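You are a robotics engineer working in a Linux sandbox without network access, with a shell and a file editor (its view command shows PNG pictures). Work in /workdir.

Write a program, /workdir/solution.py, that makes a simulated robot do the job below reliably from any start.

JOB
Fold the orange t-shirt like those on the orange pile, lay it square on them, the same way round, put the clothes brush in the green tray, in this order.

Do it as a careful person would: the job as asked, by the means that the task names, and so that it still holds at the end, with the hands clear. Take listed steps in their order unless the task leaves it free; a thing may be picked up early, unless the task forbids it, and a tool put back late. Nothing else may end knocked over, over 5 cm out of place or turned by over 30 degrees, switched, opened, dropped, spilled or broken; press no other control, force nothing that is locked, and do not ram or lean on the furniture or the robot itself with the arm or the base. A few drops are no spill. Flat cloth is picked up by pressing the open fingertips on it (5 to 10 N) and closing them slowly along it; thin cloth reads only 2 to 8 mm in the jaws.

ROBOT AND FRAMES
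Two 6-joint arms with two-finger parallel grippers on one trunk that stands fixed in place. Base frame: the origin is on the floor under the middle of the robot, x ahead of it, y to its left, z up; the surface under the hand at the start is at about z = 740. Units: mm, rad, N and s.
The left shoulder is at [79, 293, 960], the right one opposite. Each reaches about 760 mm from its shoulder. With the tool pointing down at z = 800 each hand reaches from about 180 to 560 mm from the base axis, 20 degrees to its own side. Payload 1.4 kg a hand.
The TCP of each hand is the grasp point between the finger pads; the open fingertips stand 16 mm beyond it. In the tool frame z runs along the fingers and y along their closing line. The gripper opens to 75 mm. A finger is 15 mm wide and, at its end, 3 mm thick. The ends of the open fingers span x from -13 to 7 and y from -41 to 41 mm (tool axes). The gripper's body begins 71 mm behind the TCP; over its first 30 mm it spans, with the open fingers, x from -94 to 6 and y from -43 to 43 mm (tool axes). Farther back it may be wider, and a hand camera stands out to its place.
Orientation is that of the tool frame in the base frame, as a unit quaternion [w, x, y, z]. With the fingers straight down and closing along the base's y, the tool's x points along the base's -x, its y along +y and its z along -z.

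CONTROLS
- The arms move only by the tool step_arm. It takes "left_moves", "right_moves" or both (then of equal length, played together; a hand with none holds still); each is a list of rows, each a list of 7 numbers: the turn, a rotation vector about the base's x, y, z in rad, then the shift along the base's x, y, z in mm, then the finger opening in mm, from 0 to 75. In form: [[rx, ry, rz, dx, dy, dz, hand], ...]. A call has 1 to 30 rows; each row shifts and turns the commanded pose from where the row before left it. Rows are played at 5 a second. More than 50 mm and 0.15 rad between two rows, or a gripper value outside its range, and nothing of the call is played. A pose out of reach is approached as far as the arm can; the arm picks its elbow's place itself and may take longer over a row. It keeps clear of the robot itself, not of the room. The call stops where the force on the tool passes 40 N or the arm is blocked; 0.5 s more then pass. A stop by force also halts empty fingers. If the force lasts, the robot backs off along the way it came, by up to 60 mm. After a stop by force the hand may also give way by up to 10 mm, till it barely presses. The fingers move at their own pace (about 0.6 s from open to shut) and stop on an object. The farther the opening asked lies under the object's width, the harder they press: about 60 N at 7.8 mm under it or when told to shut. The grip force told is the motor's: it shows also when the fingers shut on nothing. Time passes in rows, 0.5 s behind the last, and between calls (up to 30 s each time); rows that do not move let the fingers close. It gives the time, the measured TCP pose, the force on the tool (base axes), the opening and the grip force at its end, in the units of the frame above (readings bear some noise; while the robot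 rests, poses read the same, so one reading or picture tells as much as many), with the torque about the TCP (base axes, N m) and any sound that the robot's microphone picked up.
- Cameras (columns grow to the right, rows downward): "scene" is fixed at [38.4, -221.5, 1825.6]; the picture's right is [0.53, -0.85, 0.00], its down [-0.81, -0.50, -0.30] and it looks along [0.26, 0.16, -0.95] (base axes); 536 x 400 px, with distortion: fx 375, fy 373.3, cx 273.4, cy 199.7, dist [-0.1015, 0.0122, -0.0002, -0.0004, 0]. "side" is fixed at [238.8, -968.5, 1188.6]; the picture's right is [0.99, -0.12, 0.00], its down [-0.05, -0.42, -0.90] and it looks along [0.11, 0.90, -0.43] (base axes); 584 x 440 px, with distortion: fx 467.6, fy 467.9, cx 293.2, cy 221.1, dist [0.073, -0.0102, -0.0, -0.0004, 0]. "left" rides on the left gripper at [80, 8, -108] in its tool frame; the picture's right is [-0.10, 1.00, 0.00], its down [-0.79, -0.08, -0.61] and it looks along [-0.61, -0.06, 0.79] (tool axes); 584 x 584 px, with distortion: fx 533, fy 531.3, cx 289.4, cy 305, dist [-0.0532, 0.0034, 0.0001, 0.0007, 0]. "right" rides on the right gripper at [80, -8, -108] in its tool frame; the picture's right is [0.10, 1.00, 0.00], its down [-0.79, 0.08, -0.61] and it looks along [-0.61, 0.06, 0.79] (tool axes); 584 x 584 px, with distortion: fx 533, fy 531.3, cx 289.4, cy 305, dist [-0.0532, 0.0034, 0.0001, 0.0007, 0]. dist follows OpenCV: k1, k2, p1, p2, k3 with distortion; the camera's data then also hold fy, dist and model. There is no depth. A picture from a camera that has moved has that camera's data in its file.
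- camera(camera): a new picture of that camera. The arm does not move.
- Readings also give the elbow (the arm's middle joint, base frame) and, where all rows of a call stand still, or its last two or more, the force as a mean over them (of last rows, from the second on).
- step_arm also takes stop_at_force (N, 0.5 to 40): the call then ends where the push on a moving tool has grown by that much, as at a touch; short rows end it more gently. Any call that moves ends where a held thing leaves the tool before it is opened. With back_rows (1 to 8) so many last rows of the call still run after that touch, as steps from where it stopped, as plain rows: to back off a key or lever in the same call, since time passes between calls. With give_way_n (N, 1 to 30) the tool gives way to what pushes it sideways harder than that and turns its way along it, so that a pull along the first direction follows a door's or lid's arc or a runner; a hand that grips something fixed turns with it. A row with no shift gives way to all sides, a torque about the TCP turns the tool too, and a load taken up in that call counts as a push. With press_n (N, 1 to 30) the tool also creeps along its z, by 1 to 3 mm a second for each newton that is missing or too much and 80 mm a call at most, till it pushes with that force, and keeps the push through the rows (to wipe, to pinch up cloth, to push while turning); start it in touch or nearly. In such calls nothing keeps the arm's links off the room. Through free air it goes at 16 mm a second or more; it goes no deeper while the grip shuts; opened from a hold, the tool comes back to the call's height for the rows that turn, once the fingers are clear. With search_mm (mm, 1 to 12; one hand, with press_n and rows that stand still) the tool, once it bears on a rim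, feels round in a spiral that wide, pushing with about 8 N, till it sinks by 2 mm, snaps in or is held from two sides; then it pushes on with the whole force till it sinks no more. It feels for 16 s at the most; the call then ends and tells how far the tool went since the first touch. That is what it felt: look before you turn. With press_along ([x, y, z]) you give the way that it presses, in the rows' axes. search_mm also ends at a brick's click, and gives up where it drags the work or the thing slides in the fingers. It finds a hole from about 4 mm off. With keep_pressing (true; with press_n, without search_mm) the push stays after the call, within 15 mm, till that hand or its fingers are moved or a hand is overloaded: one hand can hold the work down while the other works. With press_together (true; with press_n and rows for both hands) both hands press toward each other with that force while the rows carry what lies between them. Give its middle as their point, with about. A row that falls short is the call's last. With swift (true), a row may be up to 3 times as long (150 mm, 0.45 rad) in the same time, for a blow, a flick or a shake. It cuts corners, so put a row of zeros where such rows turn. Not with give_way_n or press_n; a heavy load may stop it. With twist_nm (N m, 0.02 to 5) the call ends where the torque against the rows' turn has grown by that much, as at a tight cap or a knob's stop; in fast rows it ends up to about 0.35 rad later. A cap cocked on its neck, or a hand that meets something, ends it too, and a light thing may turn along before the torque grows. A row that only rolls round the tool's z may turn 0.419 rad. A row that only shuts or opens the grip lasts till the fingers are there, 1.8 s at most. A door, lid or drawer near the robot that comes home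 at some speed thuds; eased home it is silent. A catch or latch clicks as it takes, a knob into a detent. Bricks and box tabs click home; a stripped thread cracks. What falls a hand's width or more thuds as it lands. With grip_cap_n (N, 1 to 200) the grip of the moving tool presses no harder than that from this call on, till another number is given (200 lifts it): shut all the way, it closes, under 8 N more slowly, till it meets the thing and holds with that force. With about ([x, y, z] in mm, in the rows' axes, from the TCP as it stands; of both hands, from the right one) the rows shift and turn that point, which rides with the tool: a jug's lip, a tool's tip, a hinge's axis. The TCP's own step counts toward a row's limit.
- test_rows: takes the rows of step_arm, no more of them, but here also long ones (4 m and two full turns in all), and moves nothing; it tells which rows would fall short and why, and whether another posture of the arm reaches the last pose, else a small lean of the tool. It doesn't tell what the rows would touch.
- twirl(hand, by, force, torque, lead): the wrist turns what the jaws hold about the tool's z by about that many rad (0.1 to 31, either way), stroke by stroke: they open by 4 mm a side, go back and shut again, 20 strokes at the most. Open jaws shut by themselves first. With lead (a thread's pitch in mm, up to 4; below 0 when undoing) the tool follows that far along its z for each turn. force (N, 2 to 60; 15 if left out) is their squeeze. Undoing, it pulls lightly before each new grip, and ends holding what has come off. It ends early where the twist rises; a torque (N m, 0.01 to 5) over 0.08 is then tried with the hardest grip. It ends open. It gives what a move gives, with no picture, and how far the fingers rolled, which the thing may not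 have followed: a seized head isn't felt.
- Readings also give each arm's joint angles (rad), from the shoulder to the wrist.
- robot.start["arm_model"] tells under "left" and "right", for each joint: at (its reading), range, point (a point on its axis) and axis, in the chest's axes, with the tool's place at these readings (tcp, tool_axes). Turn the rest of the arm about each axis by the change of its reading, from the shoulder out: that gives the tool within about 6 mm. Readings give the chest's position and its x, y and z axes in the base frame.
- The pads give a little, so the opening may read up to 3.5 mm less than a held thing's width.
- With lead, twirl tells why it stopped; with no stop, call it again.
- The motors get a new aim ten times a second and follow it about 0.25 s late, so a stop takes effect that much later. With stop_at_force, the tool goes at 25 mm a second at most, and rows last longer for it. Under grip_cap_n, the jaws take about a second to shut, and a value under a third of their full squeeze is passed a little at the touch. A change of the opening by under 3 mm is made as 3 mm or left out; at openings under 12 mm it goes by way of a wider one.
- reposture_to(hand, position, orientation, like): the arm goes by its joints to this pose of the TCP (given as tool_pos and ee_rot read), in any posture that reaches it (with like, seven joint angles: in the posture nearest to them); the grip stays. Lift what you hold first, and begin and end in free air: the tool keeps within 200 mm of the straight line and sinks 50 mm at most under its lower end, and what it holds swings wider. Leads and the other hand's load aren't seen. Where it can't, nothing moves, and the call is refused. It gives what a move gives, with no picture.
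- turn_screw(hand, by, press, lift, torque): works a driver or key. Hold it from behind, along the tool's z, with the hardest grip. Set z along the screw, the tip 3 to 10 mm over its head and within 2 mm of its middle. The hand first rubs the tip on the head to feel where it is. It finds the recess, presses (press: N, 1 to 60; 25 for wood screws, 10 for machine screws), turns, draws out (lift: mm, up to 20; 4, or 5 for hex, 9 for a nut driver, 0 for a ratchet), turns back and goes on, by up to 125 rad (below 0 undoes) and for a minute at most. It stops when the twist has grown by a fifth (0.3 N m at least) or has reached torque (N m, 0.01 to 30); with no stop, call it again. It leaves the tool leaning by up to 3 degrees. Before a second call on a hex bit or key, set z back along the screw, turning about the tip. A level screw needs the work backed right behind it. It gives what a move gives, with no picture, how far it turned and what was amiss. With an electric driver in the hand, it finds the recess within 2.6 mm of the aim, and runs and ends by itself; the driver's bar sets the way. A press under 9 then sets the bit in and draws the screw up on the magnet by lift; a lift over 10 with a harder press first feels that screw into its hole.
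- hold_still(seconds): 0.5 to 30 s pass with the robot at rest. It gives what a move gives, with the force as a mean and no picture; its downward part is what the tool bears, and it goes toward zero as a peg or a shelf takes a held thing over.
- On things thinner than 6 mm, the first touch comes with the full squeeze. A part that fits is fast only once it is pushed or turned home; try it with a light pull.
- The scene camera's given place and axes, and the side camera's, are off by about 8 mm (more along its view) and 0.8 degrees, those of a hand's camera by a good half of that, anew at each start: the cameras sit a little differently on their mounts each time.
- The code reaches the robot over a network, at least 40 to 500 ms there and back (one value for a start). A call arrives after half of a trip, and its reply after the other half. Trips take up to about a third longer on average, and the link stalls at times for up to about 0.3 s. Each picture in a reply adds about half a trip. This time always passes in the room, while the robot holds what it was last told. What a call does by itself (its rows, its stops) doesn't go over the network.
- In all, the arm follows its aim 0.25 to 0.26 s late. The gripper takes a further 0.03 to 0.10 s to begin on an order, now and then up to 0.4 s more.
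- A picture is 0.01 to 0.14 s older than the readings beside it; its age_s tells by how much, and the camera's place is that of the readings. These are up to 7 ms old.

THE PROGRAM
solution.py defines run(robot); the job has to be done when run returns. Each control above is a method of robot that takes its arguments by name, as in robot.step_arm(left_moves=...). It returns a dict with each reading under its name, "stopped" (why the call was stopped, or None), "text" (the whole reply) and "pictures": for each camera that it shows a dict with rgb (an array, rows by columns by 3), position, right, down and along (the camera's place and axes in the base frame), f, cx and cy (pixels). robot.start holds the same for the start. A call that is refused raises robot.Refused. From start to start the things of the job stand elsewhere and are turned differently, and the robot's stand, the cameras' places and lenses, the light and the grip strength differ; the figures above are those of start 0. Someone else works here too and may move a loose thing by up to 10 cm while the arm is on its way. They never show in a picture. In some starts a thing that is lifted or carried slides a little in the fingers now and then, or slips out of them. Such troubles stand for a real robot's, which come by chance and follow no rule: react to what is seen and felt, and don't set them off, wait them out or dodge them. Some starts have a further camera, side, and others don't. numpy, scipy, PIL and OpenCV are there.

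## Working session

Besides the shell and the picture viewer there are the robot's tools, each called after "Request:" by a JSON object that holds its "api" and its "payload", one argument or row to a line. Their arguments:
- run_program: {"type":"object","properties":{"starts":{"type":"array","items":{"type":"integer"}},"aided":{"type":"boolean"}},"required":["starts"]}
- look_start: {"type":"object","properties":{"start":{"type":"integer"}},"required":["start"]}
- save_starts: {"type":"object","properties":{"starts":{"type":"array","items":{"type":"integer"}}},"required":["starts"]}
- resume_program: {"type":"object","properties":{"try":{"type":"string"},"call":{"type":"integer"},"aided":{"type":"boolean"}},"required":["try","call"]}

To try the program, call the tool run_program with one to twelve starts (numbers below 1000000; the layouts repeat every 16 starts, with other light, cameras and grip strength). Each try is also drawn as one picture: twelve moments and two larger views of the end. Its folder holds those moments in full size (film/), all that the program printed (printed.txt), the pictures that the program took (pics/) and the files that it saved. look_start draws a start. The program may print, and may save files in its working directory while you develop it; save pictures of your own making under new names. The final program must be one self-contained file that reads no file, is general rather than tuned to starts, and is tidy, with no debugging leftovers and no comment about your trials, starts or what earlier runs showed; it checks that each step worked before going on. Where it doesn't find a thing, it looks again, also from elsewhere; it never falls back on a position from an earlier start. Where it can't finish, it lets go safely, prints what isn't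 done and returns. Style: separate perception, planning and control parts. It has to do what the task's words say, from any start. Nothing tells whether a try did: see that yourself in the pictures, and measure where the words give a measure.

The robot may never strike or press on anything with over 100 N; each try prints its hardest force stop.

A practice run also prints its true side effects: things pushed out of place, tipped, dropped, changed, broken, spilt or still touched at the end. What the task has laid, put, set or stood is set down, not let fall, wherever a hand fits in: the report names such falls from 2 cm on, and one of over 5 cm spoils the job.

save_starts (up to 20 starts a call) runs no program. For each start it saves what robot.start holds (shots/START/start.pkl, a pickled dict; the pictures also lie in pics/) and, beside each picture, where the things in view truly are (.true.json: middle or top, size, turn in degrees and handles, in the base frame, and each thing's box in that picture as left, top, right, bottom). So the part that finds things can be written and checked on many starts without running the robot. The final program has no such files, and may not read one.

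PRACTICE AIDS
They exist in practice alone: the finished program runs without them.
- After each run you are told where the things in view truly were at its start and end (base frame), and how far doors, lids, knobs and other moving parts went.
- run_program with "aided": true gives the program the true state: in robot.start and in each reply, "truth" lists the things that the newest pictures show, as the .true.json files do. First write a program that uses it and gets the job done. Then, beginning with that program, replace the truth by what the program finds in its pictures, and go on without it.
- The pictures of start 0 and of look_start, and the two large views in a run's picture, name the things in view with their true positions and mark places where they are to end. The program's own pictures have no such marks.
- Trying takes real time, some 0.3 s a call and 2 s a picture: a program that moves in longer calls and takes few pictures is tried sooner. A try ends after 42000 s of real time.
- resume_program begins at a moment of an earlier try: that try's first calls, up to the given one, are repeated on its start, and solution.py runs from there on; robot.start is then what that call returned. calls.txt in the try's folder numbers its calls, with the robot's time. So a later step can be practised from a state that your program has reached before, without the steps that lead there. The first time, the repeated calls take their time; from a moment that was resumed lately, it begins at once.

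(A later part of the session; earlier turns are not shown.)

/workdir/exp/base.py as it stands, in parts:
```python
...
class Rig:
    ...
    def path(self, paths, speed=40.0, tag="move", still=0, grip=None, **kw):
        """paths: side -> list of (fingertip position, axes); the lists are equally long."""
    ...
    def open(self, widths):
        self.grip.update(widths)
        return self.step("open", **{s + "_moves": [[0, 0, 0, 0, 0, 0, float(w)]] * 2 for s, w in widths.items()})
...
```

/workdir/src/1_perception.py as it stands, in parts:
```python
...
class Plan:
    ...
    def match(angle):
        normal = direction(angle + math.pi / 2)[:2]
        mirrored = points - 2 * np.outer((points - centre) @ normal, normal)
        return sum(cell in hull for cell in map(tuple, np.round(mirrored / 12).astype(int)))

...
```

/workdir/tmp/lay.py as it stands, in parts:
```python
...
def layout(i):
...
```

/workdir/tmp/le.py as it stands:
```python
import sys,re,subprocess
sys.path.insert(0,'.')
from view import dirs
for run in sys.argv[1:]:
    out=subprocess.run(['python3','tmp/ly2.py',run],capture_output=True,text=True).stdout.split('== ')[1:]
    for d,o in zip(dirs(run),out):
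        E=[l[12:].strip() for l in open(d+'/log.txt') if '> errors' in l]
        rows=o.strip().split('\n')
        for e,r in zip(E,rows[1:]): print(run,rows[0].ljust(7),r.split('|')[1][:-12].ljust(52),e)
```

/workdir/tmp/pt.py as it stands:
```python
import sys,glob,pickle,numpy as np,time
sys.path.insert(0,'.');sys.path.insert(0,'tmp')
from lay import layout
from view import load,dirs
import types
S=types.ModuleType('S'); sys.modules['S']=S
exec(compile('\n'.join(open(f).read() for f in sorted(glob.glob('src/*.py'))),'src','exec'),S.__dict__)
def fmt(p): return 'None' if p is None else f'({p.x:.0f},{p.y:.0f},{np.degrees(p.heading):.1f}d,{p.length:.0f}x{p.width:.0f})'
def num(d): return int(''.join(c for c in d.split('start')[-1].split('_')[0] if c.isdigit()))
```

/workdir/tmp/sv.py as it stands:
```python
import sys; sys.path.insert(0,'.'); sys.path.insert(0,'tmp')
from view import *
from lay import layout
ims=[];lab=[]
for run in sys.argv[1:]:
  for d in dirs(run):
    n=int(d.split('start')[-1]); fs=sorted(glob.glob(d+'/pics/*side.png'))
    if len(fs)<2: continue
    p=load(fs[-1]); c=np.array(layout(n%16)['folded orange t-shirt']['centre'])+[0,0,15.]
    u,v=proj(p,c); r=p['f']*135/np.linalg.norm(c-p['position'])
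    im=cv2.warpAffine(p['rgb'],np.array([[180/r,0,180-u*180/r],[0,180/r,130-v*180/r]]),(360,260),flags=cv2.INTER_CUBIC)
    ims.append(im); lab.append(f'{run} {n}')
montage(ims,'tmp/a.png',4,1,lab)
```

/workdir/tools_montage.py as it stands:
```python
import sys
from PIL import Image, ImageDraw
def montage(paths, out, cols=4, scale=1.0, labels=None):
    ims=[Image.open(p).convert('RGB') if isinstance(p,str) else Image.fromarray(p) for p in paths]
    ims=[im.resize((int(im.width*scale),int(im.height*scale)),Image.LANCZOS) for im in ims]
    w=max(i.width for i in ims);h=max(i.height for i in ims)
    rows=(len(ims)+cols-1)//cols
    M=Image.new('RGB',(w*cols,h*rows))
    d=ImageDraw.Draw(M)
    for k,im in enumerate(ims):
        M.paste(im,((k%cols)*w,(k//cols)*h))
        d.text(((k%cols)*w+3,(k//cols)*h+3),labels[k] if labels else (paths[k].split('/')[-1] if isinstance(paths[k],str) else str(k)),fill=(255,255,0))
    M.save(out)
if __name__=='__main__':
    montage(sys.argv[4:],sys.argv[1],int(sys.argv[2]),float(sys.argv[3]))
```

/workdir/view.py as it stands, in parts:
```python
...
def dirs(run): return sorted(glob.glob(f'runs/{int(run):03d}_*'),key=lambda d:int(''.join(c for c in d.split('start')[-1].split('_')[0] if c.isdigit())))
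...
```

View /workdir/tmp/a.png

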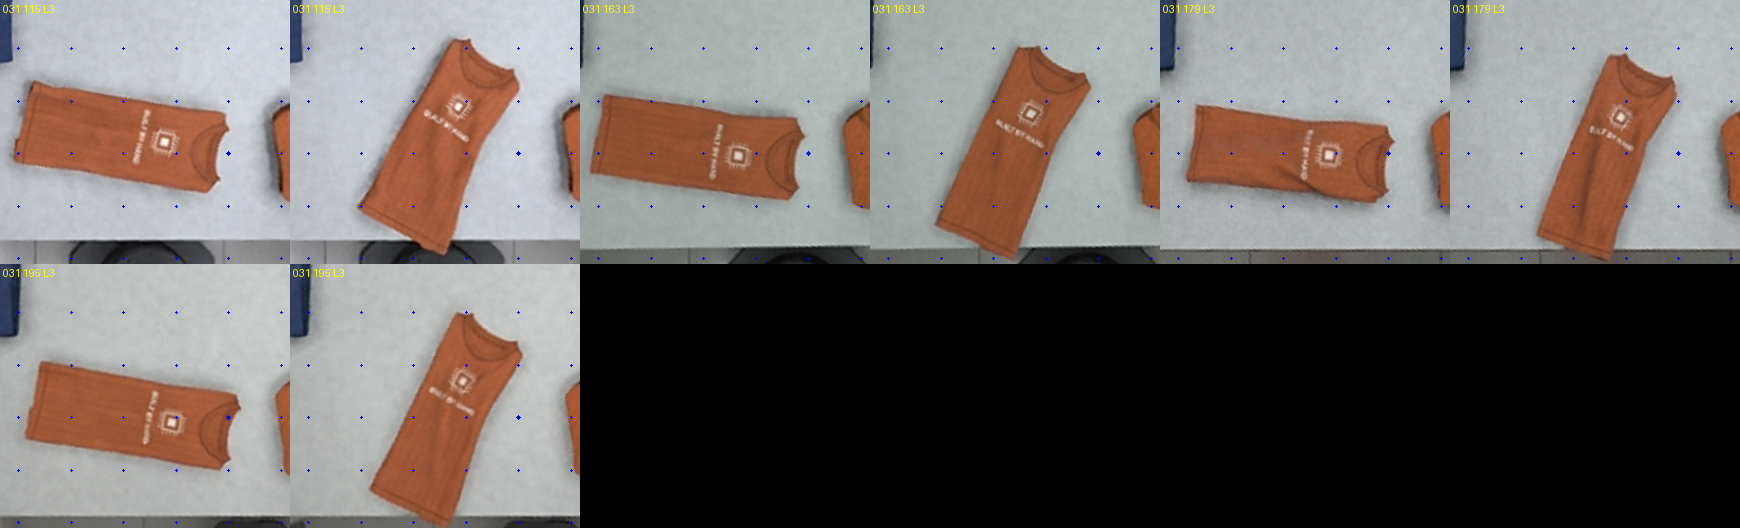

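```bash
cd /workdir && grep -v "^{" runs/031_start179/log.txt | grep -v "   brush" | sed -n 30,75p | cut -c1-220; echo; grep -v "^{" runs/031_start163/log.txt | grep -v "   brush" | sed -n 38,70p | cut -c1-220
```

```text
[23] grip<press<touch_print<match_hands<stack_shi t=48.9 cpu=0.0 | l7 [524 117 742] [-95   5   0] F=[-1  1  6] w=75.0
[24] grip<press<touch_print<match_hands<stack_shi t=50.2 cpu=0.0 | l3 [524 117 742] [-95   5   0] F=[1 0 8] w=75.0
[25] camera left hand_view<touch_print<match_hands<stack_shir
[26] rise<touch_print<match_hands<stack_shirt t=51.6 cpu=0.0 | l3 [525 118 802] [-95   5  -1] F=[ 0  2 -2] w=75.0
   > touch_print left [524.3 116.5 742.3] [8. 8. 0.]
[27] travel<match_hands<stack_shirt t=56.6 cpu=0.1 | l21 [264 335 965] [10  5  0] F=[1 1 1] w=75.0
[28] travel<touch_print<match_hands<stack_shirt t=62.3 cpu=0.1 | r22 [522 119 758] [67 35  0] F=[2 2 3] w=75.0
[29] grip<press<touch_print<match_hands<stack_shi t=64.4 cpu=0.0 | r7 [522 120 756] [67 36  0] F=[5 2 9] w=75.0
[30] grip<press<touch_print<match_hands<stack_shi t=65.6 cpu=0.0 | r3 [522 120 756] [67 36  0] F=[4 1 8] w=75.0
[31] camera right hand_view<touch_print<match_hands<stack_shir
[32] rise<touch_print<match_hands<stack_shirt t=67.1 cpu=0.1 | r3 [522 118 816] [67 37  0] F=[-2 -3 -2] w=75.0
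   > touch_print right [521.6 120.1 756.4] [-3.  6.  0.]
[33] travel<match_hands<stack_shirt t=72.1 cpu=0.1 | r21 [ 263 -336  964] [-10   5  -1] F=[ 1  0 -2] w=75.0
[34] travel<approach<take<fold_under<fold_sides<s t=77.4 cpu=0.1 | l22 [489 367 773] [-94   0   0] F=[0 1 1] w=49.9 | r22 [447  33 773] [85  7  0] F=[-7 -6  0] w=49.9
[35] camera scene disturbed<approach<take<fold_under<fold_side
   > disturbed  False
[36] pinch<take<fold_under<fold_sides<stack_shirt t=78.6 cpu=0.1 | l1 [491 367 746] [-95   0   0] F=[-4  0  1] w=49.9 | r1 [445  31 748] [85  6  0] F=[6 5 5] w=49.9
[37] pinch<take<fold_under<fold_sides<stack_shirt t=89.0 cpu=0.0 | l14 [487 371 736] [-95  -2  -1] F=[ 0 -2 11] w=3.0 | r14 [456  32 745] [85  6 -3] F=[-2 -2 12] w=3.9
[38] unload<take<fold_under<fold_sides<stack_shir t=90.1 cpu=0.0 | l2 [490 369 753] [-95  -1   0] F=[ 1  0 -2] w=3.0 | r2 [447  32 758] [85  6 -1] F=[ 5  4 -2] w=3.7
[39] haul<fold_under<fold_sides<stack_shirt t=93.7 cpu=0.3 | l13 [638 351 918] [-96  -5  20] F=[0 1 0] w=3.0 | r13 [593  17 925] [ 83  40 -17] F=[4 3 0] w=3.7
[40] haul<fold_under<fold_sides<stack_shirt t=97.9 cpu=0.0 | l18 [456 371 744] [-95   0   1] F=[ 4 -1  1] w=3.0 | r18 [408  38 752] [86  7  0] F=[ 6  6 -1] w=3.7
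[41] grip<fold_under<fold_sides<stack_shirt t=99.2 cpu=0.0 | l2 [455 370 743] [-95   0   0] F=[ 3  0 -2] w=30.1 | r2 [407  37 752] [86  7  0] F=[ 4  4 -1] w=29.7
[42] rise<fold_under<fold_sides<stack_shirt t=100.5 cpu=0.0 | l3 [454 371 812] [-95   0   0] F=[ 3  0 -1] w=30.1 | r3 [409  38 821] [86  7  0] F=[ 5  4 -1] w=29.7
[43] travel<find_garment<fold_under<fold_sides<st t=106.8 cpu=0.0 | l27 [229 416 961] [35  5  0] F=[ 2  0 -1] w=30.1 | r27 [ 261 -336  962] [-11   5   0] F=[ 1  1 -2] w=29.7
[44] camera scene find_garment<fold_under<fold_sides<stack_shi
   > find shirt (535,200,742 -88.6d 380x200)
[45] camera scene find_garment<fold_sides<stack_shirt
   > find shirt (472,198,742 -96.9d 383x293)
[46] travel<approach<take<fold_under<fold_sides<s t=113.9 cpu=0.2 | l28 [571 359 774] [-96   0  -1] F=[-10   0   1] w=50.1 | r28 [532  25 774] [83 25 -3] F=[-6 -5  1] w=49.7
[47] camera scene disturbed<approach<take<fold_under<fold_side
   > disturbed  False
[48] pinch<take<fold_under<fold_sides<stack_shirt t=115.1 cpu=0.1 | l1 [572 358 747] [-97   0  -1] F=[-10  -1   1] w=50.1 | r1 [532  23 751] [83 24 -3] F=[-6 -5  8] w=49.7
[49] pinch<take<fold_under<fold_sides<stack_shirt t=124.3 cpu=0.0 | l14 [569 361 736] [-97  -1  -2] F=[ 1 -1 11] w=2.8 | r14 [527  25 748] [82 24 -1] F=[-4 -3 13] w=4.1
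[50] unload<take<fold_under<fold_sides<stack_shir t=125.4 cpu=0.0 | l2 [573 358 751] [-97   0  -1] F=[ 1 -1 -2] w=2.5 | r2 [531  23 763] [82 24 -2] F=[-4 -2 -1] w=3.9
[51] haul<fold_under<fold_sides<stack_shirt t=128.7 cpu=0.0 | l13 [424 374 888] [-97   1  -1] F=[ 4 -1  0] w=2.5 | r13 [383  38 908] [83 23 -3] F=[4 4 1] w=3.9
[52] haul<fold_under<fold_sides<stack_shirt t=133.0 cpu=0.0 | l18 [589 356 745] [-97   0   1] F=[ 7  0 -2] w=2.5 | r18 [548  22 761] [82 27 -5] F=[-9 -4  2] w=3.9
[53] grip<fold_under<fold_sides<stack_shirt t=134.2 cpu=0.0 | l2 [588 356 744] [-97  -1   0] F=[-2  0  0] w=29.7 | r2 [547  21 758] [82 26 -5] F=[-3 -2 -1] w=29.9
[54] rise<fold_under<fold_sides<stack_shirt t=135.6 cpu=0.1 | l3 [588 355 810] [-97  -1   3] F=[ 1  1 -2] w=29.7 | r3 [548  21 825] [82 29 -6] F=[ 1  1 -2] w=29.9
[55] travel<find_garment<fold_under<fold_sides<st t=141.7 cpu=0.1 | l27 [229 418 963] [35  5  0] F=[-2 -2 -1] w=29.7 | r27 [ 264 -336  964] [-10   5   0] F=[ 3 -1  1] w=29.9
[56] camera scene find_garment<fold_under<fold_sides<stack_shi
   > find shirt (503,196,742 -96.7d 375x139)
[57] travel<approach<slide<stack_shirt t=149.0 cpu=0.4 | l28 [527 336 775] [-96  10  -2] F=[-1  0  2] w=75.0 | r28 [487 113 774] [ 3 28  6] F=[-6 -7  1] w=0.0
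[58] camera scene disturbed<approach<slide<stack_shirt
   > disturbed  False
[59] slide<slide<stack_shirt t=150.3 cpu=0.2 | l1 [525 333 748] [-97  10  -4] F=[-3  0  3] w=75.0 | r1 [489 115 756] [ 3 29  5] F=[-7 -7 11] w=0.0
[60] grip<press<slide<slide<stack_shirt t=152.3 cpu=0.0 | l7 [525 333 743] [-97  10  -4] F=[-4  0  6] w=75.0 | r7 [489 115 757] [ 3 29  5] F=[-2 -2  6] w=0.0

[30] grip<press<touch_print<match_hands<stack_shi t=63.4 cpu=0.0 | r7 [523 132 757] [66 38  0] F=[4 2 8] w=74.8
[31] grip<press<touch_print<match_hands<stack_shi t=64.7 cpu=0.0 | r3 [523 132 757] [66 38  0] F=[4 2 8] w=74.8
[32] camera right hand_view<touch_print<match_hands<stack_shir
[33] rise<touch_print<match_hands<stack_shirt t=66.2 cpu=0.1 | r3 [521 129 817] [66 39  0] F=[-4 -3 -1] w=74.9
   > touch_print right [522.6 132.1 757.1] [ -8. -14.   0.]
[34] travel<match_hands<stack_shirt t=71.2 cpu=0.1 | r21 [ 263 -339  962] [-10   5   0] F=[ 0  0 -2] w=74.9
[35] travel<approach<take<fold_under<fold_sides<s t=76.5 cpu=0.1 | l22 [494 377 775] [-95   0   0] F=[0 0 2] w=50.1 | r22 [449  36 773] [85  8  0] F=[4 2 0] w=49.9
[36] camera scene disturbed<approach<take<fold_under<fold_side
   > disturbed  False
[37] pinch<take<fold_under<fold_sides<stack_shirt t=77.6 cpu=0.1 | l1 [496 377 744] [-95   0   0] F=[-3 -1  2] w=50.1 | r1 [450  32 748] [85  7  0] F=[6 6 3] w=49.8
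[38] pinch<take<fold_under<fold_sides<stack_shirt t=86.9 cpu=0.0 | l14 [493 380 736] [-95  -1  -1] F=[-4 -2 13] w=4.0 | r14 [461  32 744] [85  7 -3] F=[-3 -3 11] w=4.4
[39] unload<take<fold_under<fold_sides<stack_shir t=87.9 cpu=0.0 | l2 [497 377 752] [-95  -1   0] F=[ 3 -1 -2] w=4.0 | r2 [453  30 759] [85  6 -1] F=[ 2  3 -2] w=4.2
[40] haul<fold_under<fold_sides<stack_shirt t=91.4 cpu=0.3 | l13 [646 362 921] [-97  -6  22] F=[0 0 1] w=3.9 | r13 [597  18 923] [ 83  40 -17] F=[-7 -3 -2] w=4.2
[41] haul<fold_under<fold_sides<stack_shirt t=95.7 cpu=0.0 | l18 [460 378 741] [-95   0   1] F=[ 4 -1  0] w=3.9 | r18 [410  35 752] [85  7  0] F=[6 4 0] w=4.2
[42] grip<fold_under<fold_sides<stack_shirt t=96.9 cpu=0.0 | l2 [456 378 741] [-95   0   0] F=[2 0 0] w=29.9 | r2 [409  35 751] [85  7  0] F=[ 4  4 -1] w=30.2
[43] rise<fold_under<fold_sides<stack_shirt t=98.2 cpu=0.0 | l3 [456 377 808] [-95   0   0] F=[-1  1 -3] w=29.9 | r3 [408  34 821] [85  7  0] F=[-1 -2 -2] w=30.2
[44] travel<find_garment<fold_under<fold_sides<st t=103.0 cpu=0.0 | l21 [264 336 961] [10  5  0] F=[ 1 -1  0] w=29.9 | r21 [ 262 -334  962] [-10   5   0] F=[ 0  0 -1] w=30.2
[45] camera scene find_garment<fold_under<fold_sides<stack_shi
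   > find shirt (543,201,742 -89.3d 390x208)
[46] camera scene find_garment<fold_sides<stack_shirt
   > find shirt (481,201,742 -98.0d 390x298)
[47] travel<approach<take<fold_under<fold_sides<s t=108.9 cpu=0.3 | l22 [583 365 777] [-98  -4   0] F=[-7 -1  0] w=49.9 | r22 [538  19 777] [81 25 -3] F=[2 1 0] w=50.2
[48] camera scene disturbed<approach<take<fold_under<fold_side
   > disturbed  False
[49] pinch<take<fold_under<fold_sides<stack_shirt t=110.2 cpu=0.1 | l1 [589 364 747] [-98  -3  -1] F=[0 0 1] w=49.9 | r1 [540  20 751] [82 24 -3] F=[3 1 9] w=50.2
[50] pinch<take<fold_under<fold_sides<stack_shirt t=124.6 cpu=0.0 | l14 [587 368 735] [-98  -4  -1] F=[-2 -1 13] w=3.0 | r14 [537  22 748] [81 25 -2] F=[-2 -1 12] w=2.6
[51] unload<take<fold_under<fold_sides<stack_shir t=125.7 cpu=0.0 | l2 [587 365 748] [-98  -3  -1] F=[ 1  0 -3] w=3.0 | r2 [539  18 763] [81 24 -3] F=[-3 -1 -1] w=2.6
[52] haul<fold_under<fold_sides<stack_shirt t=128.9 cpu=0.0 | l13 [439 384 887] [-98  -3  -1] F=[4 0 0] w=3.0 | r13 [386  40 907] [82 24 -3] F=[4 3 0] w=2.6
[53] haul<fold_under<fold_sides<stack_shirt t=133.4 cpu=0.0 | l18 [599 359 745] [-99  -4   2] F=[-9  0  1] w=3.0 | r18 [555  17 761] [81 27 -4] F=[-10  -5   2] w=2.6
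[54] grip<fold_under<fold_sides<stack_shirt t=134.7 cpu=0.0 | l2 [601 360 745] [-99  -4   3] F=[1 1 1] w=29.9 | r2 [555  16 759] [81 27 -5] F=[3 3 0] w=29.6
[55] rise<fold_under<fold_sides<stack_shirt t=136.0 cpu=0.1 | l3 [604 359 812] [-99  -5   4] F=[ 9  0 -1] w=30.0 | r3 [556  17 827] [81 30 -6] F=[-3 -1 -2] w=29.6
[56] travel<find_garment<fold_under<fold_sides<st t=140.8 cpu=0.0 | l21 [263 336 959] [10  5  1] F=[3 0 2] w=30.0 | r21 [ 262 -339  961] [-10   6   0] F=[-2  1 -2] w=29.6
[57] camera scene find_garment<fold_under<fold_sides<stack_shi
```

```bash
cd /workdir && cat view.py | head -60; cat tmp/mp.py
```

```text
"""view.py RUN [idx=-1] [cols] : top-down rectified scene pictures of every start of a run"""
import sys,glob,json,numpy as np,cv2
from PIL import Image
from tools_montage import montage
def load(f):
    p=json.load(open(f[:-4]+'.json')); p={k:(np.array(v) if isinstance(v,list) else v) for k,v in p.items()}
    p['rgb']=np.array(Image.open(f).convert('RGB')); return p
def proj(p,P):
    d=P-p['position']; x=d@p['right']/(d@p['along']); y=d@p['down']/(d@p['along'])
    k1,k2,p1,p2,k3=p['dist']; r2=x*x+y*y; s=1+k1*r2+k2*r2*r2+k3*r2**3
    return np.stack([p['f']*(x*s+2*p1*x*y+p2*(r2+2*x*x))+p['cx'],p['fy']*(y*s+p1*(r2+2*y*y)+2*p2*x*y)+p['cy']],-1)
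def top(f,xr=(720,200),yr=(300,-480),step=2.0,z=745):
    p=load(f)
    X,Y=np.meshgrid(np.arange(xr[0],xr[1],-step),np.arange(yr[0],yr[1],-step),indexing='ij')
    uv=proj(p,np.stack([X,Y,X*0+z],-1)).astype(np.float32)
    im=cv2.remap(p['rgb'],uv[...,0],uv[...,1],cv2.INTER_CUBIC)
    for x in range(0,1000,100):
        for y in range(-700,700,100):
            r,c=int((xr[0]-x)/step),int((yr[0]-y)/step)
            if 0<=r<im.shape[0] and 0<=c<im.shape[1]: cv2.circle(im,(c,r),2 if (y==0 and x==500) else 1,(0,0,255),-1)
    return im
def dirs(run): return sorted(glob.glob(f'runs/{int(run):03d}_*'),key=lambda d:int(''.join(c for c in d.split('start')[-1].split('_')[0] if c.isdigit())))
if __name__=='__main__':
    idx=[int(i) for i in (sys.argv[2] if len(sys.argv)>2 else '-1').split(',')]
    ims=[];lab=[]
    for d in dirs(sys.argv[1]):
        fs=sorted(glob.glob(d+'/pics/*scene.png'))
        for i in idx:
            if -len(fs)<=i<len(fs): ims.append(top(fs[i]));lab.append(d[9:]+' '+fs[i].split('/')[-1][:3])
    montage(ims,'tmp/a.png',int(sys.argv[3]) if len(sys.argv)>3 else 4,1,lab)
def pictures(d):
    """(call, camera, where, file) for every picture that the program took"""
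    import re
    calls=re.findall(r'^\[(\d+)\] camera (\w+) (.*)$',open(d+'/log.txt').read(),re.M)
    fs=[f for f in sorted(glob.glob(d+'/pics/*.png')) if '/000_' not in f]
    return [(int(k),c,w,f) for (k,c,w),f in zip(calls,fs[len(fs)-len(calls):] if len(fs)>len(calls) else fs)]
"""mp.py RUNS: mid pinches: attitude change, drift, width; spring on release"""
import sys,re,ast,numpy as np
sys.path.insert(0,'.');sys.path.insert(0,'tmp')
from view import *
def I(a): return ','.join(f'{x:.0f}' for x in np.ravel(a))
def hands(l): 
    return {m[0]:(np.array(m[1].split(),float),np.array(m[2].split(),float),float(m[3])) for m in re.findall(r'\| ([lr])\d+ \[([-\d ]+)\] \[([-\d ]+)\] F=\[[-\d ]+\] w=([\d.]+)',l)}
for run in sys.argv[1:]:
  for d in dirs(run):
    n=int(d.split('start')[-1]); L=[l for l in open(d+'/log.txt').read().split('\n') if ' t=' in l]; out=f'{run} {n} L{n%16}'; seen=0
    for i,l in enumerate(L):
        if re.match(r'\[\d+\] pinch<take<lay',l) and not seen:
            seen=1; a,b=hands(L[i-1]),hands(l)
            for s in b:
                y=np.radians(a[s][1][0]); F=np.array([[np.cos(y),np.sin(y)],[-np.sin(y),np.cos(y)]]); base=np.array([60,300 if s=='l' else -300])
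                out+=f" | {s} r{np.linalg.norm(a[s][0][:2]-base):.0f} att {I(a[s][1][1:])} d {I(b[s][1]-a[s][1])} drift {I(F@(b[s][0]-a[s][0])[:2])} z{b[s][0][2]:.0f} w{b[s][2]}"
            if 'STOP' in l: out+=' STOP'
        if re.match(r'\[\d+\] grip<lay_on',l):
            a,b=hands(L[i-1]),hands(l); out+=f" | spring {np.linalg.norm(b['l'][0]-b['r'][0])-np.linalg.norm(a['l'][0]-a['r'][0]):.0f}"
    print(out)
```

```bash
cd /workdir && cat tmp/fc.py; python3 tmp/fc.py 030 031; python3 tmp/le.py 031; python3 tmp/bc.py 031 | tail -30
```

```text
import re,ast
from pt import *
def I(a): return ','.join(f'{x:.0f}' for x in np.ravel(a))
for run in sys.argv[1:]:
  for d in dirs(run):
    n=num(d)
    pl=layout(n%16)['folded orange t-shirt']; pc=np.array(pl['centre'][:2]); th=np.radians(pl['yaw']+90); F=np.array([[np.cos(th),np.sin(th)],[-np.sin(th),np.cos(th)]])
    T=[ast.literal_eval(l) for l in open(d+'/log.txt') if l.startswith('{')]; t=T[-1]
    def loc(k):
        c=np.array(t[k]).reshape(-1,3); return np.c_[(c[:,:2]-pc)@F.T,c[:,2]]
    c=loc('corners'); far=c[c[:,0]>0]; far=far[np.argsort(-far[:,1])]; near=c[c[:,0]<0]; near=near[np.argsort(-near[:,1])]
    o=loc('own_corners')
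    print(n,n%16,'farL',I(far[0]),'farR',I(far[-1]),'W',I(far[0,1]-far[-1,1]),'near',I(near[:,1]),'neck',I(loc('neck')[0,:2]),'hem',I(o[:2,:2]),'cuffs',I(o[2:,:2]))
115 3 farL 88,93,781 farR 122,-46,794 W 139 near 71,-68 neck 103,-1 hem 60,27,98,-47 cuffs 33,17,70,-10
123 11 farL 82,82,786 farR 76,-97,798 W 179 near 73,-75 neck 91,-7 hem 83,19,85,-50 cuffs 51,22,32,-49
131 3 farL 86,86,788 farR 95,-81,802 W 167 near 64,-73 neck 96,-9 hem 63,34,81,-24 cuffs 42,43,62,-43
133 5 farL 54,101,789 farR 90,-70,791 W 171 near 76,-80 neck 79,13 hem 46,26,69,-11 cuffs 24,12,34,-23
134 6 farL 75,99,788 farR 71,-95,788 W 194 near 80,-68 neck 84,11 hem 44,49,43,-36 cuffs 36,12,38,15
136 8 farL 82,85,794 farR 81,-91,801 W 176 near 71,-64 neck 88,-9 hem 63,14,88,-55 cuffs 32,-13,53,-38
137 9 farL 85,77,795 farR 68,-99,785 W 175 near 68,-72 neck 87,4 hem 63,19,69,-21 cuffs 55,18,19,-59
147 3 farL 71,93,784 farR 76,-95,789 W 188 near 72,-71 neck 88,-1 hem 58,52,82,-12 cuffs 47,31,42,-37
163 3 farL 64,104,789 farR 80,-84,797 W 188 near 59,-64 neck 86,11 hem 48,34,74,-16 cuffs 48,33,60,-28
167 7 farL 57,107,781 farR 90,-80,787 W 186 near 63,-78 neck 93,7 hem 44,53,81,-18 cuffs 39,47,55,-7
179 3 farL 62,91,785 farR 78,-86,788 W 177 near 74,-78 neck 80,9 hem 42,34,58,-22 cuffs 27,22,28,-54
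195 3 farL 50,99,779 farR 88,-66,795 W 165 near 64,-75 neck 76,13 hem 50,25,84,-22 cuffs 45,16,33,-37
115 3 farL 45,95,795 farR 39,-94,798 W 189 near 75,-56 neck 57,6 hem 46,30,58,-55 cuffs 16,17,15,-36
126 14 farL 29,-60,800 farR 29,-60,800 W 0 near 121,75,-67 neck 19,35 hem 4,45,32,-13 cuffs -36,64,-24,-16
132 4 farL 30,-37,805 farR 30,-37,805 W 0 near 143,80,-63 neck 15,38 hem -16,64,25,1 cuffs -26,57,-6,42
133 5 farL 63,90,791 farR 60,-99,791 W 189 near 72,-67 neck 74,-5 hem 59,49,53,-41 cuffs 25,-7,31,-38
134 6 farL 73,101,788 farR 65,-67,789 W 168 near 86,-57 neck 78,28 hem 55,32,37,-32 cuffs 17,39,23,-45
135 7 farL 57,83,803 farR 84,-81,794 W 163 near 59,-84 neck 71,-19 hem 46,52,76,-88 cuffs 14,25,40,-33
137 9 farL 63,89,804 farR 71,-78,795 W 167 near 70,-77 neck 75,18 hem 83,59,66,-26 cuffs 44,-3,14,-61
149 5 farL 51,109,800 farR 80,-99,792 W 209 near 61,-76 neck 83,10 hem 76,53,93,-38 cuffs 76,2,46,-21
163 3 farL 68,92,792 farR 80,-94,795 W 185 near 62,-75 neck 83,0 hem 62,35,60,-42 cuffs 42,20,38,-47
167 7 farL 51,104,791 farR 68,-95,800 W 199 near 53,-78 neck 74,-11 hem 44,42,79,-42 cuffs 27,22,50,-16
179 3 farL 220,285,747 farR 172,170,748 W 115 near 448,315 neck 186,217 hem -135,390,-150,369 cuffs 144,298,102,214
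195 3 farL 31,111,799 farR 76,-58,791 W 170 near 56,-77 neck 57,31 hem 56,35,79,-37 cuffs 30,15,26,-32
031 115 3    neck 92,14 hem 73,-1 far 95,-82 near 75,-7          [ 1.5 12.  -3. ]
031 126 14   neck 86,-21 hem 69,-29 far 72,-104 near 73,-8       [  0. -18.   0.]
031 126 14   neck 89,-2 hem 79,-17 far 91,-87 near 78,-7         [ 3.   0.  -4.5]
031 132 4    neck 88,-8 hem 64,-3 far 105,-81 near 82,-6         [-1.5 -6.  18. ]
031 132 4    neck 90,-6 hem 68,-10 far 105,-81 near 82,-6        [9.  7.5 1.5]
031 133 5    neck 82,-8 hem 57,2 far 86,-103 near 73,-7          [-4.5 -9.   0. ]
031 134 6    neck 98,16 hem 53,-0 far 87,-75 near 88,-7          [10.5 15.   0. ]
031 135 7    neck 84,-13 hem 63,-17 far 89,-94 near 71,-8        [ -3.   -9.  -10.5]
031 137 9    neck 90,4 hem 79,12 far 76,-72 near 78,-7           [ 4.5 10.5  0. ]
031 149 5    neck 75,17 hem 70,-0 far 108,-79 near 69,-7         [-13.5  22.5  -6. ]
031 149 5    neck 87,1 hem 82,-9 far 97,-105 near 65,-7          [  0.   6. -27.]
031 149 5    neck 87,6 hem 85,7 far 107,-99 near 68,-7           [ -1.5   9.  -13.5]
031 163 3    neck 90,2 hem 63,-3 far 92,-93 near 68,-7           [ 6.  -1.5 -1.5]
031 167 7    neck 80,-20 hem 59,-4 far 85,-95 near 61,-8         [ -6.  -18.   -1.5]
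031 167 7    neck 87,-4 hem 68,2 far 107,-79 near 64,-8          [-1.5 -1.5 -1.5]
031 195 3    neck 83,26 hem 75,-2 far 109,-64 near 64,-7         [-1.5 21.   0. ]
031 195 3    neck 78,14 hem 70,-7 far 97,-81 near 60,-7          [-4.5  7.5  0. ]
runs/031_start133 118 scene (401,-20,-10.3d,117x30)    brush [402.0, -15.0, 759.0] -100.0 79
runs/031_start133 122 right (405,-17,-7.7d,128x21)    brush [402.0, -15.0, 759.0] -100.0 79
runs/031_start149 124 scene None    brush [418.0, 432.0, 755.0] -63.0 0
23 0 30
[[ -5.  -3.   1.   6.   9.]
 [-11.  -8.  -2.   7.   8.]
 [110. 113. 116. 120. 122.]
 [ 15.  32.  38.  42.  46.]] [[ -8.  -6.   6.  22.  25.]
 [-10.  -8.   2.  11.  16.]
 [110. 112. 120. 135. 136.]
 [ 21.  34.  37.  40.  41.]]
```

```bash
cd /workdir && cat pk.py; python3 pk.py 030; cp tmp/a.png tmp/b.png; python3 tmp/sv.py 030
```

```text
"""pk.py RUN [starts]: bare pile | packet (scene) | packet (hand), top-down in the true pile's frame, with its rectangle and 25 mm margins"""
import sys,os,re,ast,numpy as np,cv2
from view import load,proj,dirs,pictures
from tools_montage import montage
sys.path.insert(0,'tmp'); from lay import layout
S=int(os.environ.get('S',300)); K=int(os.environ.get('K',2)); H=150
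def grid(f,pc,F,z,off=(0,0)):
    a,b=np.meshgrid(np.linspace(H,-H,S),np.linspace(H,-H,S),indexing='ij')
    P=np.dstack([pc+np.dstack([a+off[0],b+off[1]])@F,a*0+z]); p=load(f); uv=proj(p,P).astype(np.float32)
    return cv2.remap(p['rgb'],uv[...,0],uv[...,1],cv2.INTER_CUBIC)
def px(a,b): return int((H-b)/2/H*S),int((H-a)/2/H*S)
def deco(im,pts=()):
    im=im.copy(); cv2.rectangle(im,px(99.5,90),px(-99.5,-90),(0,0,255),1)
    for q in pts: cv2.circle(im,px(*q),2,(0,255,255),-1)
    return im
def logo(im):
    f=im.astype(np.float32); pale=f[...,2]/np.maximum(f[...,0],1); m=np.zeros(pale.shape,bool); c=S//2; m[c-int(S*.17):c+int(S*.2),c-int(S*.17):c+int(S*.17)]=1
    b=cv2.GaussianBlur((pale-np.median(pale[m]))*m,(0,0),14*S/2/H); r,k=np.unravel_index(b.argmax(),b.shape); return np.array([H-r*2*H/S,H-k*2*H/S])
ims=[];lab=[]
for d in dirs(sys.argv[1]):
    n=int(d.split('start')[-1])
    if sys.argv[2:] and str(n) not in sys.argv[2].split(','): continue
    pl=layout(n%16)['folded orange t-shirt']; pc=np.array(pl['centre'][:2]); th=np.radians(pl['yaw']+90); F=np.array([[np.cos(th),np.sin(th)],[-np.sin(th),np.cos(th)]])
    P=pictures(d); T=[ast.literal_eval(l) for l in open(d+'/log.txt') if l.startswith('{')]
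    bare=[f for k,c,w,f in P if c=='scene' and w.startswith('find_pile')]
    cov=[f for k,c,w,f in P if c=='scene' and w.startswith('lay_on_pile')]
    if not bare or not cov: continue
    off=logo(grid(bare[-1],pc,F,781))-[-22,0]
    pts=(np.array(T[-1]['corners']+[T[-1]['neck']]+T[-1]['own_corners'][:2])[:,:2]-pc)@F.T if T else ()
    if os.environ.get('BARE'): ims.append(deco(grid(bare[-1],pc,F,781,off))); lab.append(f'{n} {off.round()}')
    ims.append(deco(grid(cov[-1],pc,F,797,off),pts)); lab.append(str(n))
    h=[f for k,c,w,f in P if c=='right' and w.startswith('inspect')]
    if h: 
        im=grid(h[-1],pc,F,800); o=logo(im)-logo(grid(cov[-1],pc,F,808,off)); ims.append(deco(grid(h[-1],pc,F,800,o),pts)); lab.append(str(n))
montage(ims,'tmp/a.png',int(os.environ.get('C',6)),1,lab)
```

View /workdir/tmp/b.png

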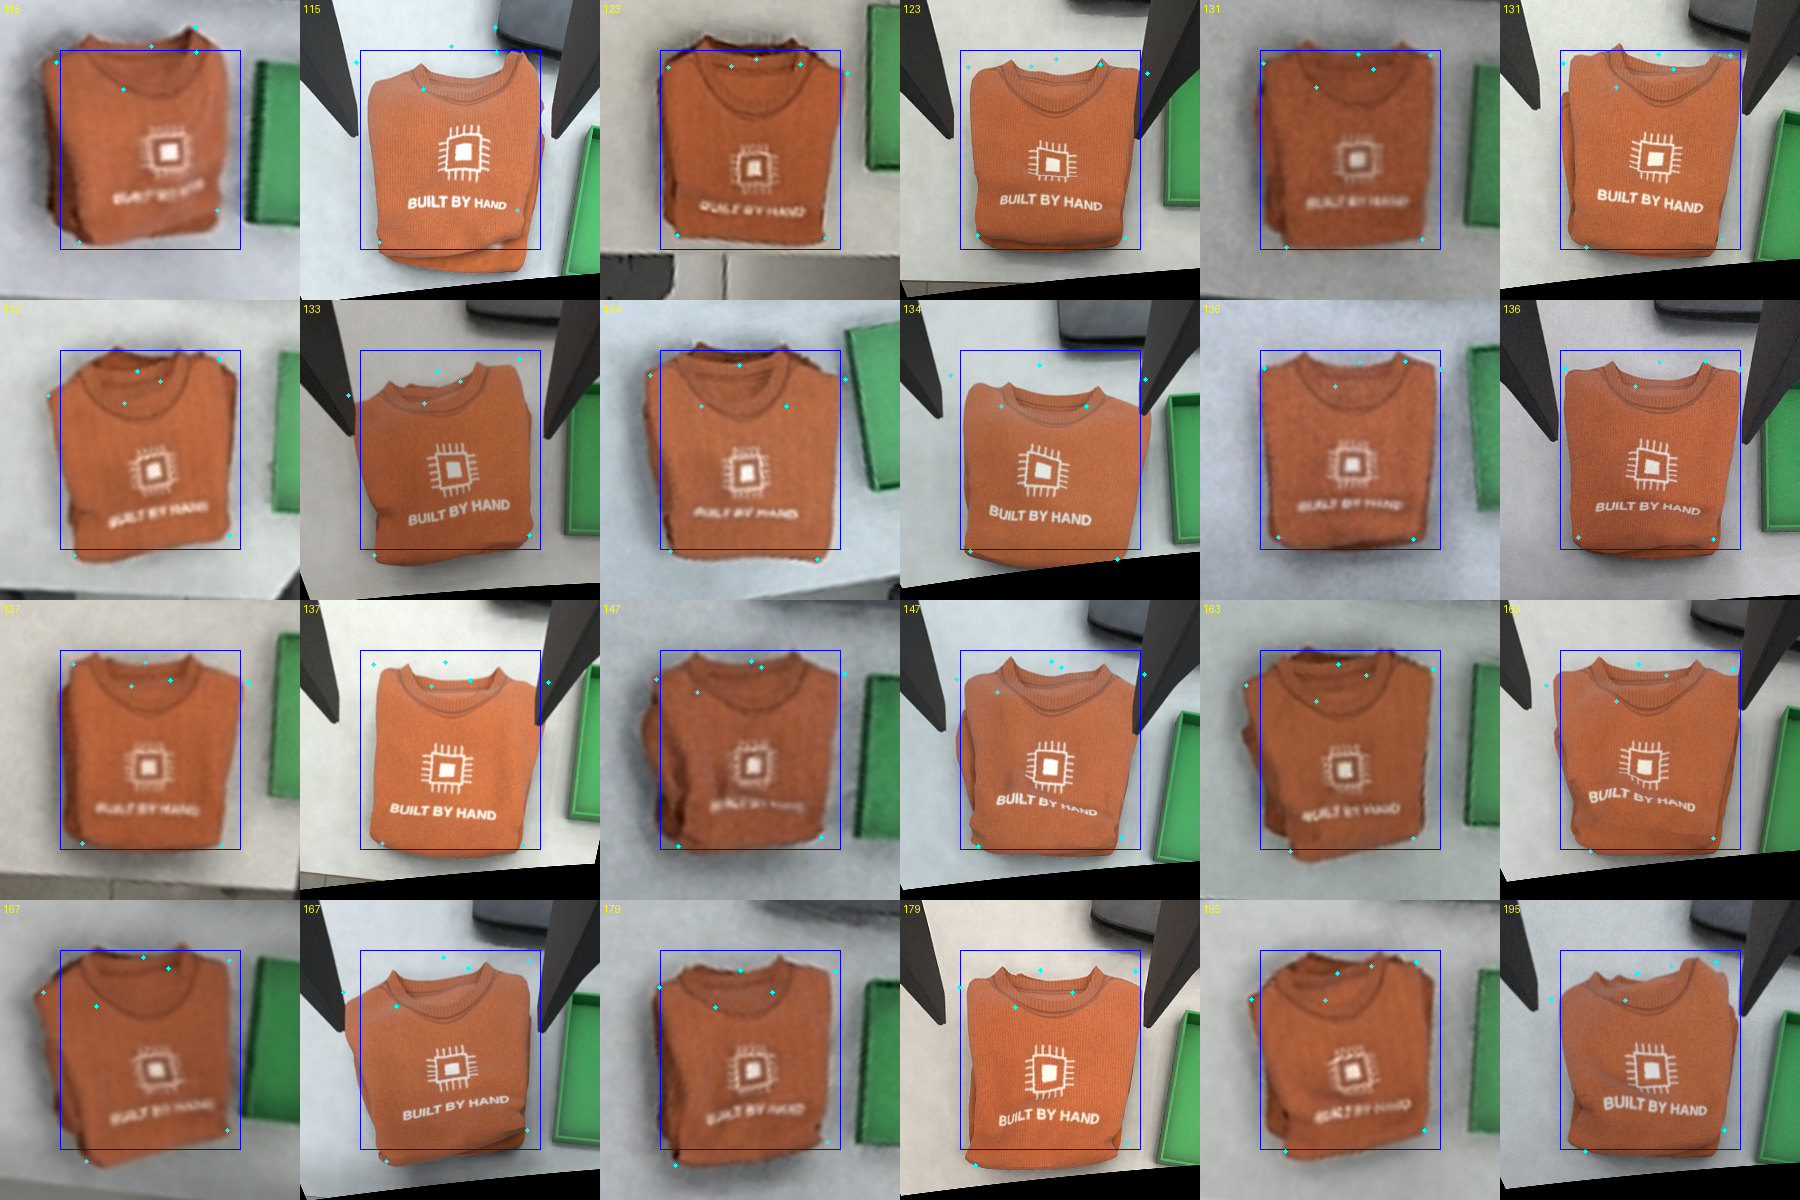

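View /workdir/tmp/a.png

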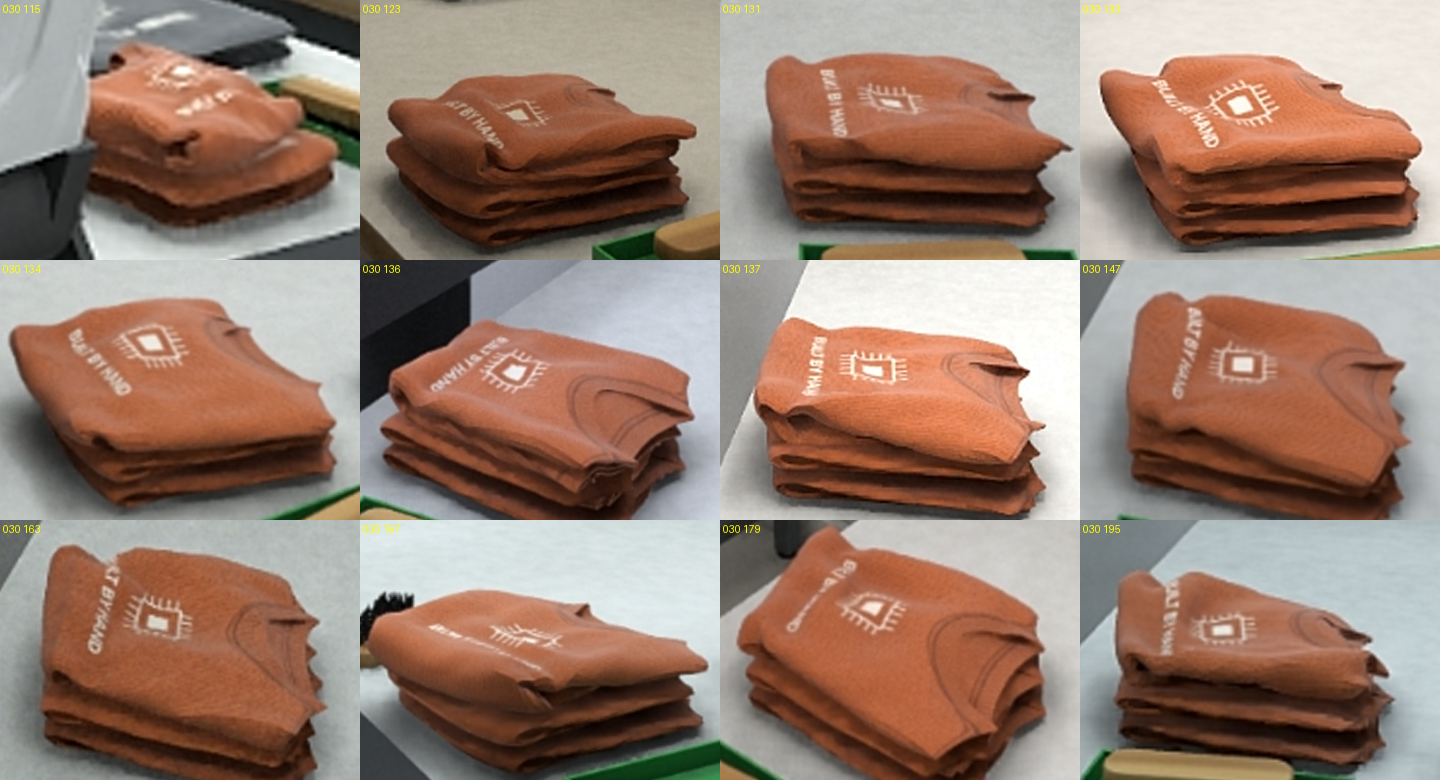

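```bash
cd /workdir && cat tmp/le.py tmp/pt.py; python3 tmp/le.py 028 029 030 031 | awk '{k=$1" "$2; if(!(k in s)){s[k]=1; print}}' | sort -k3,3n
```

```text
import sys,re,subprocess
sys.path.insert(0,'.')
from view import dirs
for run in sys.argv[1:]:
    out=subprocess.run(['python3','tmp/ly2.py',run],capture_output=True,text=True).stdout.split('== ')[1:]
    for d,o in zip(dirs(run),out):
        E=[l[12:].strip() for l in open(d+'/log.txt') if '> errors' in l]
        rows=o.strip().split('\n')
        for e,r in zip(E,rows[1:]): print(run,rows[0].ljust(7),r.split('|')[1][:-12].ljust(52),e)
import sys,glob,pickle,numpy as np,time
sys.path.insert(0,'.');sys.path.insert(0,'tmp')
from lay import layout
from view import load,dirs
import types
S=types.ModuleType('S'); sys.modules['S']=S
exec(compile('\n'.join(open(f).read() for f in sorted(glob.glob('src/*.py'))),'src','exec'),S.__dict__)
def fmt(p): return 'None' if p is None else f'({p.x:.0f},{p.y:.0f},{np.degrees(p.heading):.1f}d,{p.length:.0f}x{p.width:.0f})'
def num(d): return int(''.join(c for c in d.split('start')[-1].split('_')[0] if c.isdigit()))
029 115 3    neck 67,16 hem 73,-5 far 99,-67 near 74,-6          [-19.5   3.    0. ]
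030 115 3    neck 87,-13 hem 68,5 far 89,-64 near 62,-7          [ -1.5 -22.5   0. ]
030 131 3    neck 96,-9 hem 71,5 far 86,-82 near 62,-7           [  9. -12.   0.]
030 147 3    neck 88,-1 hem 70,20 far 93,-94 near 64,-7          [ 4.5 -9.   0. ]
030 163 3    neck 86,9 hem 61,8 far 103,-85 near 61,-6           [-1.5  6.   1.5]
030 179 3    neck 96,-4 hem 62,3 far 76,-95 near 68,-8           [ 18. -15.   0.]
030 195 3    neck 77,13 hem 67,1 far 99,-67 near 69,-7           [-3.  10.5  0. ]
031 115 3    neck 92,14 hem 73,-1 far 95,-82 near 75,-7          [ 1.5 12.  -3. ]
031 163 3    neck 90,2 hem 63,-3 far 92,-93 near 68,-7           [ 6.  -1.5 -1.5]
031 195 3    neck 83,26 hem 75,-2 far 109,-64 near 64,-7         [-1.5 21.   0. ]
031 132 4    neck 88,-8 hem 64,-3 far 105,-81 near 82,-6         [-1.5 -6.  18. ]
029 117 5    neck 74,18 hem 73,2 far 101,-87 near 85,-7          [-7.5  6.  -0. ]
030 133 5    neck 78,12 hem 57,7 far 100,-73 near 74,-7          [-7.5 12.   0. ]
031 133 5    neck 82,-8 hem 57,2 far 86,-103 near 73,-7          [-4.5 -9.   0. ]
031 149 5    neck 75,17 hem 70,-0 far 108,-79 near 69,-7         [-13.5  22.5  -6. ]
029 118 6    neck 80,27 hem 70,5 far 114,-73 near 103,-6         [-6. 24.  3.]
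030 134 6    neck 92,34 hem 53,-0 far 115,-82 near 86,-7         [ 4.5 33.  -1.5]
031 134 6    neck 98,16 hem 53,-0 far 87,-75 near 88,-7          [10.5 15.   0. ]
029 119 7    neck 77,-16 hem 75,9 far 95,-91 near 71,-7          [-21.  -13.5   3. ]
029 135 7    neck 76,-9 hem 73,-5 far 101,-68 near 75,-8         [-19.5 -13.5   0. ]
029 151 7    neck 69,-5 hem 65,11 far 94,-55 near 76,-7          [-22.5 -12.    0. ]
030 167 7    neck 79,-19 hem 53,14 far 84,-102 near 68,-8        [ -6. -27.   0.]
031 135 7    neck 84,-13 hem 63,-17 far 89,-94 near 71,-8        [ -3.   -9.  -10.5]
031 167 7    neck 80,-20 hem 59,-4 far 85,-95 near 61,-8         [ -6.  -18.   -1.5]
029 104 8    neck 85,11 hem 84,2 far 102,-80 near 85,-6          [4.5 9.  4.5]
030 136 8    neck 87,-8 hem 75,-20 far 86,-91 near 71,-7         [ 6.  -7.5  0. ]
029 121 9    neck 79,13 hem 68,9 far 102,-62 near 77,-6          [0.  3.  4.5]
030 137 9    neck 87,21 hem 68,-2 far 94,-81 near 78,-6          [ 4.5 18.   0. ]
031 137 9    neck 90,4 hem 79,12 far 76,-72 near 78,-7           [ 4.5 10.5  0. ]
029 107 11   neck 82,-7 hem 83,1 far 78,-83 near 82,-7           [-6.  -7.5  0. ]
030 123 11   neck 90,-8 hem 84,-16 far 82,-97 near 69,-7         [-3.  -9.  -1.5]
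029 108 12   neck 85,-1 hem 82,-5 far 95,-70 near 81,-7          [-3.  -7.5 -1.5]
031 126 14   neck 86,-21 hem 69,-29 far 72,-104 near 73,-8       [  0. -18.   0.]
```

```bash
cd /workdir && cat > tmp/wq.py <<'EOF'
import re,ast,sys
sys.path.insert(0,'tmp')
from pt import *
def I(a): return ','.join(f'{x:.0f}' for x in np.ravel(a))
rows=[]
for run in sys.argv[1:]:
  for d in dirs(run):
    n=num(d); L=open(d+'/log.txt').read().split('\n')
    pl=layout(n%16)['folded orange t-shirt']; pc=np.array(pl['centre'][:2]); th=np.radians(pl['yaw']+90); F=np.array([[np.cos(th),np.sin(th)],[-np.sin(th),np.cos(th)]])
    P=[i for i,l in enumerate(L) if re.match(r'\[\d+\] pinch<take<lay',l) and 'STOP' not in l and not re.search(r'w=7\d',l)]
    if not P: continue
    hist=[re.findall(r'\| ([lr])\d+ .*?w=([\d.]+)',L[i]) for i in P]
    H=[i for i,l in enumerate(L) if i>P[-1] and re.match(r'\[\d+\] (haul|lay_on)',l)]
    if not H: continue
    w=[float(x) for x in re.findall(r'w=([\d.]+)',L[H[0]])]
    T=[ast.literal_eval(l) for l in L[H[0]:] if l.startswith('{')]
    T=[t for t in T if t['top_z']<850]
    if not T: continue
    t=T[0]
    def loc(k):
        c=np.array(t[k]).reshape(-1,3); return np.c_[(c[:,:2]-pc)@F.T,c[:,2]]
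    c=loc('corners'); o=loc('own_corners')
    if min(w)<5.8 or len(P)>1:
        print(run,n,n%16,' '.join('/'.join(a+b for a,b in h) for h in hist),'->',w,'W',I(np.ptp(c[:,1])),'hem',I(o[:2,1]),'gap',I(abs(o[0,1]-o[1,1])),'open',t.get('lies_open'))
    else: rows.append((np.ptp(c[:,1]),abs(o[0,1]-o[1,1])))
print(len(rows),np.mean(rows,0),np.std(rows,0))
EOF
python3 tmp/wq.py 022 023 024 025 026 027 028 029 030 031
```

```text
022 38 6 l7.0/r6.0 -> [6.2, 5.0] W 183 hem 44,-44 gap 87 open 0.25
023 51 3 l4.3/r7.0 l3.2 l4.6 -> [4.3, 6.8] W 176 hem 88,-33 gap 121 open 0.25
023 53 5 l4.8/r6.7 l6.3 -> [5.9, 6.3] W 178 hem 50,-23 gap 73 open 0.26
023 54 6 l6.6/r5.1 r6.8 -> [6.2, 6.6] W 169 hem 35,-29 gap 64 open 0.24
023 55 7 l6.7/r6.7 -> [4.1, 6.7] W 195 hem 50,-66 gap 117 open 0.26
023 61 13 l6.5/r5.5 -> [6.5, 5.2] W 179 hem 26,-41 gap 68 open 0.24
024 67 3 l3.6/r6.4 l3.6 l5.0 -> [4.8, 6.2] W 189 hem 56,-47 gap 103 open 0.29
024 69 5 l6.1/r7.2 -> [5.2, 7.0] W 182 hem 26,-38 gap 64 open 0.25
024 77 13 l6.7/r6.1 -> [6.4, 5.4] W 180 hem 51,-80 gap 131 open 0.25
025 86 6 l5.7/r6.6 -> [5.4, 6.6] W 198 hem 72,-52 gap 124 open 0.28
026 86 6 l7.2/r4.8 r4.5 -> [6.9, 4.5] W 191 hem 52,-49 gap 102 open 0.27
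026 99 3 l6.0/r6.3 -> [4.8, 6.3] W 175 hem 77,-21 gap 98 open 0.23
027 102 6 l6.4/r4.8 r6.2 -> [6.2, 5.0] W 178 hem 41,-60 gap 101 open 0.28
027 115 3 l7.0/r4.8 r5.0 -> [6.5, 3.2] W 184 hem 30,-13 gap 43 open 0.22
029 118 6 l7.0/r6.1 -> [7.0, 4.8] W 186 hem 54,-44 gap 98 open 0.27
030 134 6 l6.7/r5.1 r5.1 r4.6 -> [6.4, 4.4] W 197 hem 49,-49 gap 98 open 0.29
030 163 3 l4.3/r6.4 l5.1 l6.4 -> [4.7, 6.2] W 187 hem 34,-17 gap 51 open 0.25
031 133 5 l6.7/r5.9 -> [6.3, 5.2] W 189 hem 46,-42 gap 88 open 0.25
031 134 6 l6.2/r5.3 r3.7 r6.0 -> [6.0, 5.3] W 163 hem 33,-33 gap 65 open 0.25
031 135 7 l6.6/r5.5 -> [6.2, 5.5] W 183 hem 51,-85 gap 136 open 0.27
031 163 3 l9.4/r8.5 -> [4.7, 5.2] W 186 hem 36,-41 gap 77 open 0.25
031 195 3 l4.8/r5.1 l6.5/r6.3 -> [6.1, 6.1] W 178 hem 25,-39 gap 63 open 0.24
78 [175.92950292  81.25704766] [ 9.91393721 27.10101285]
```

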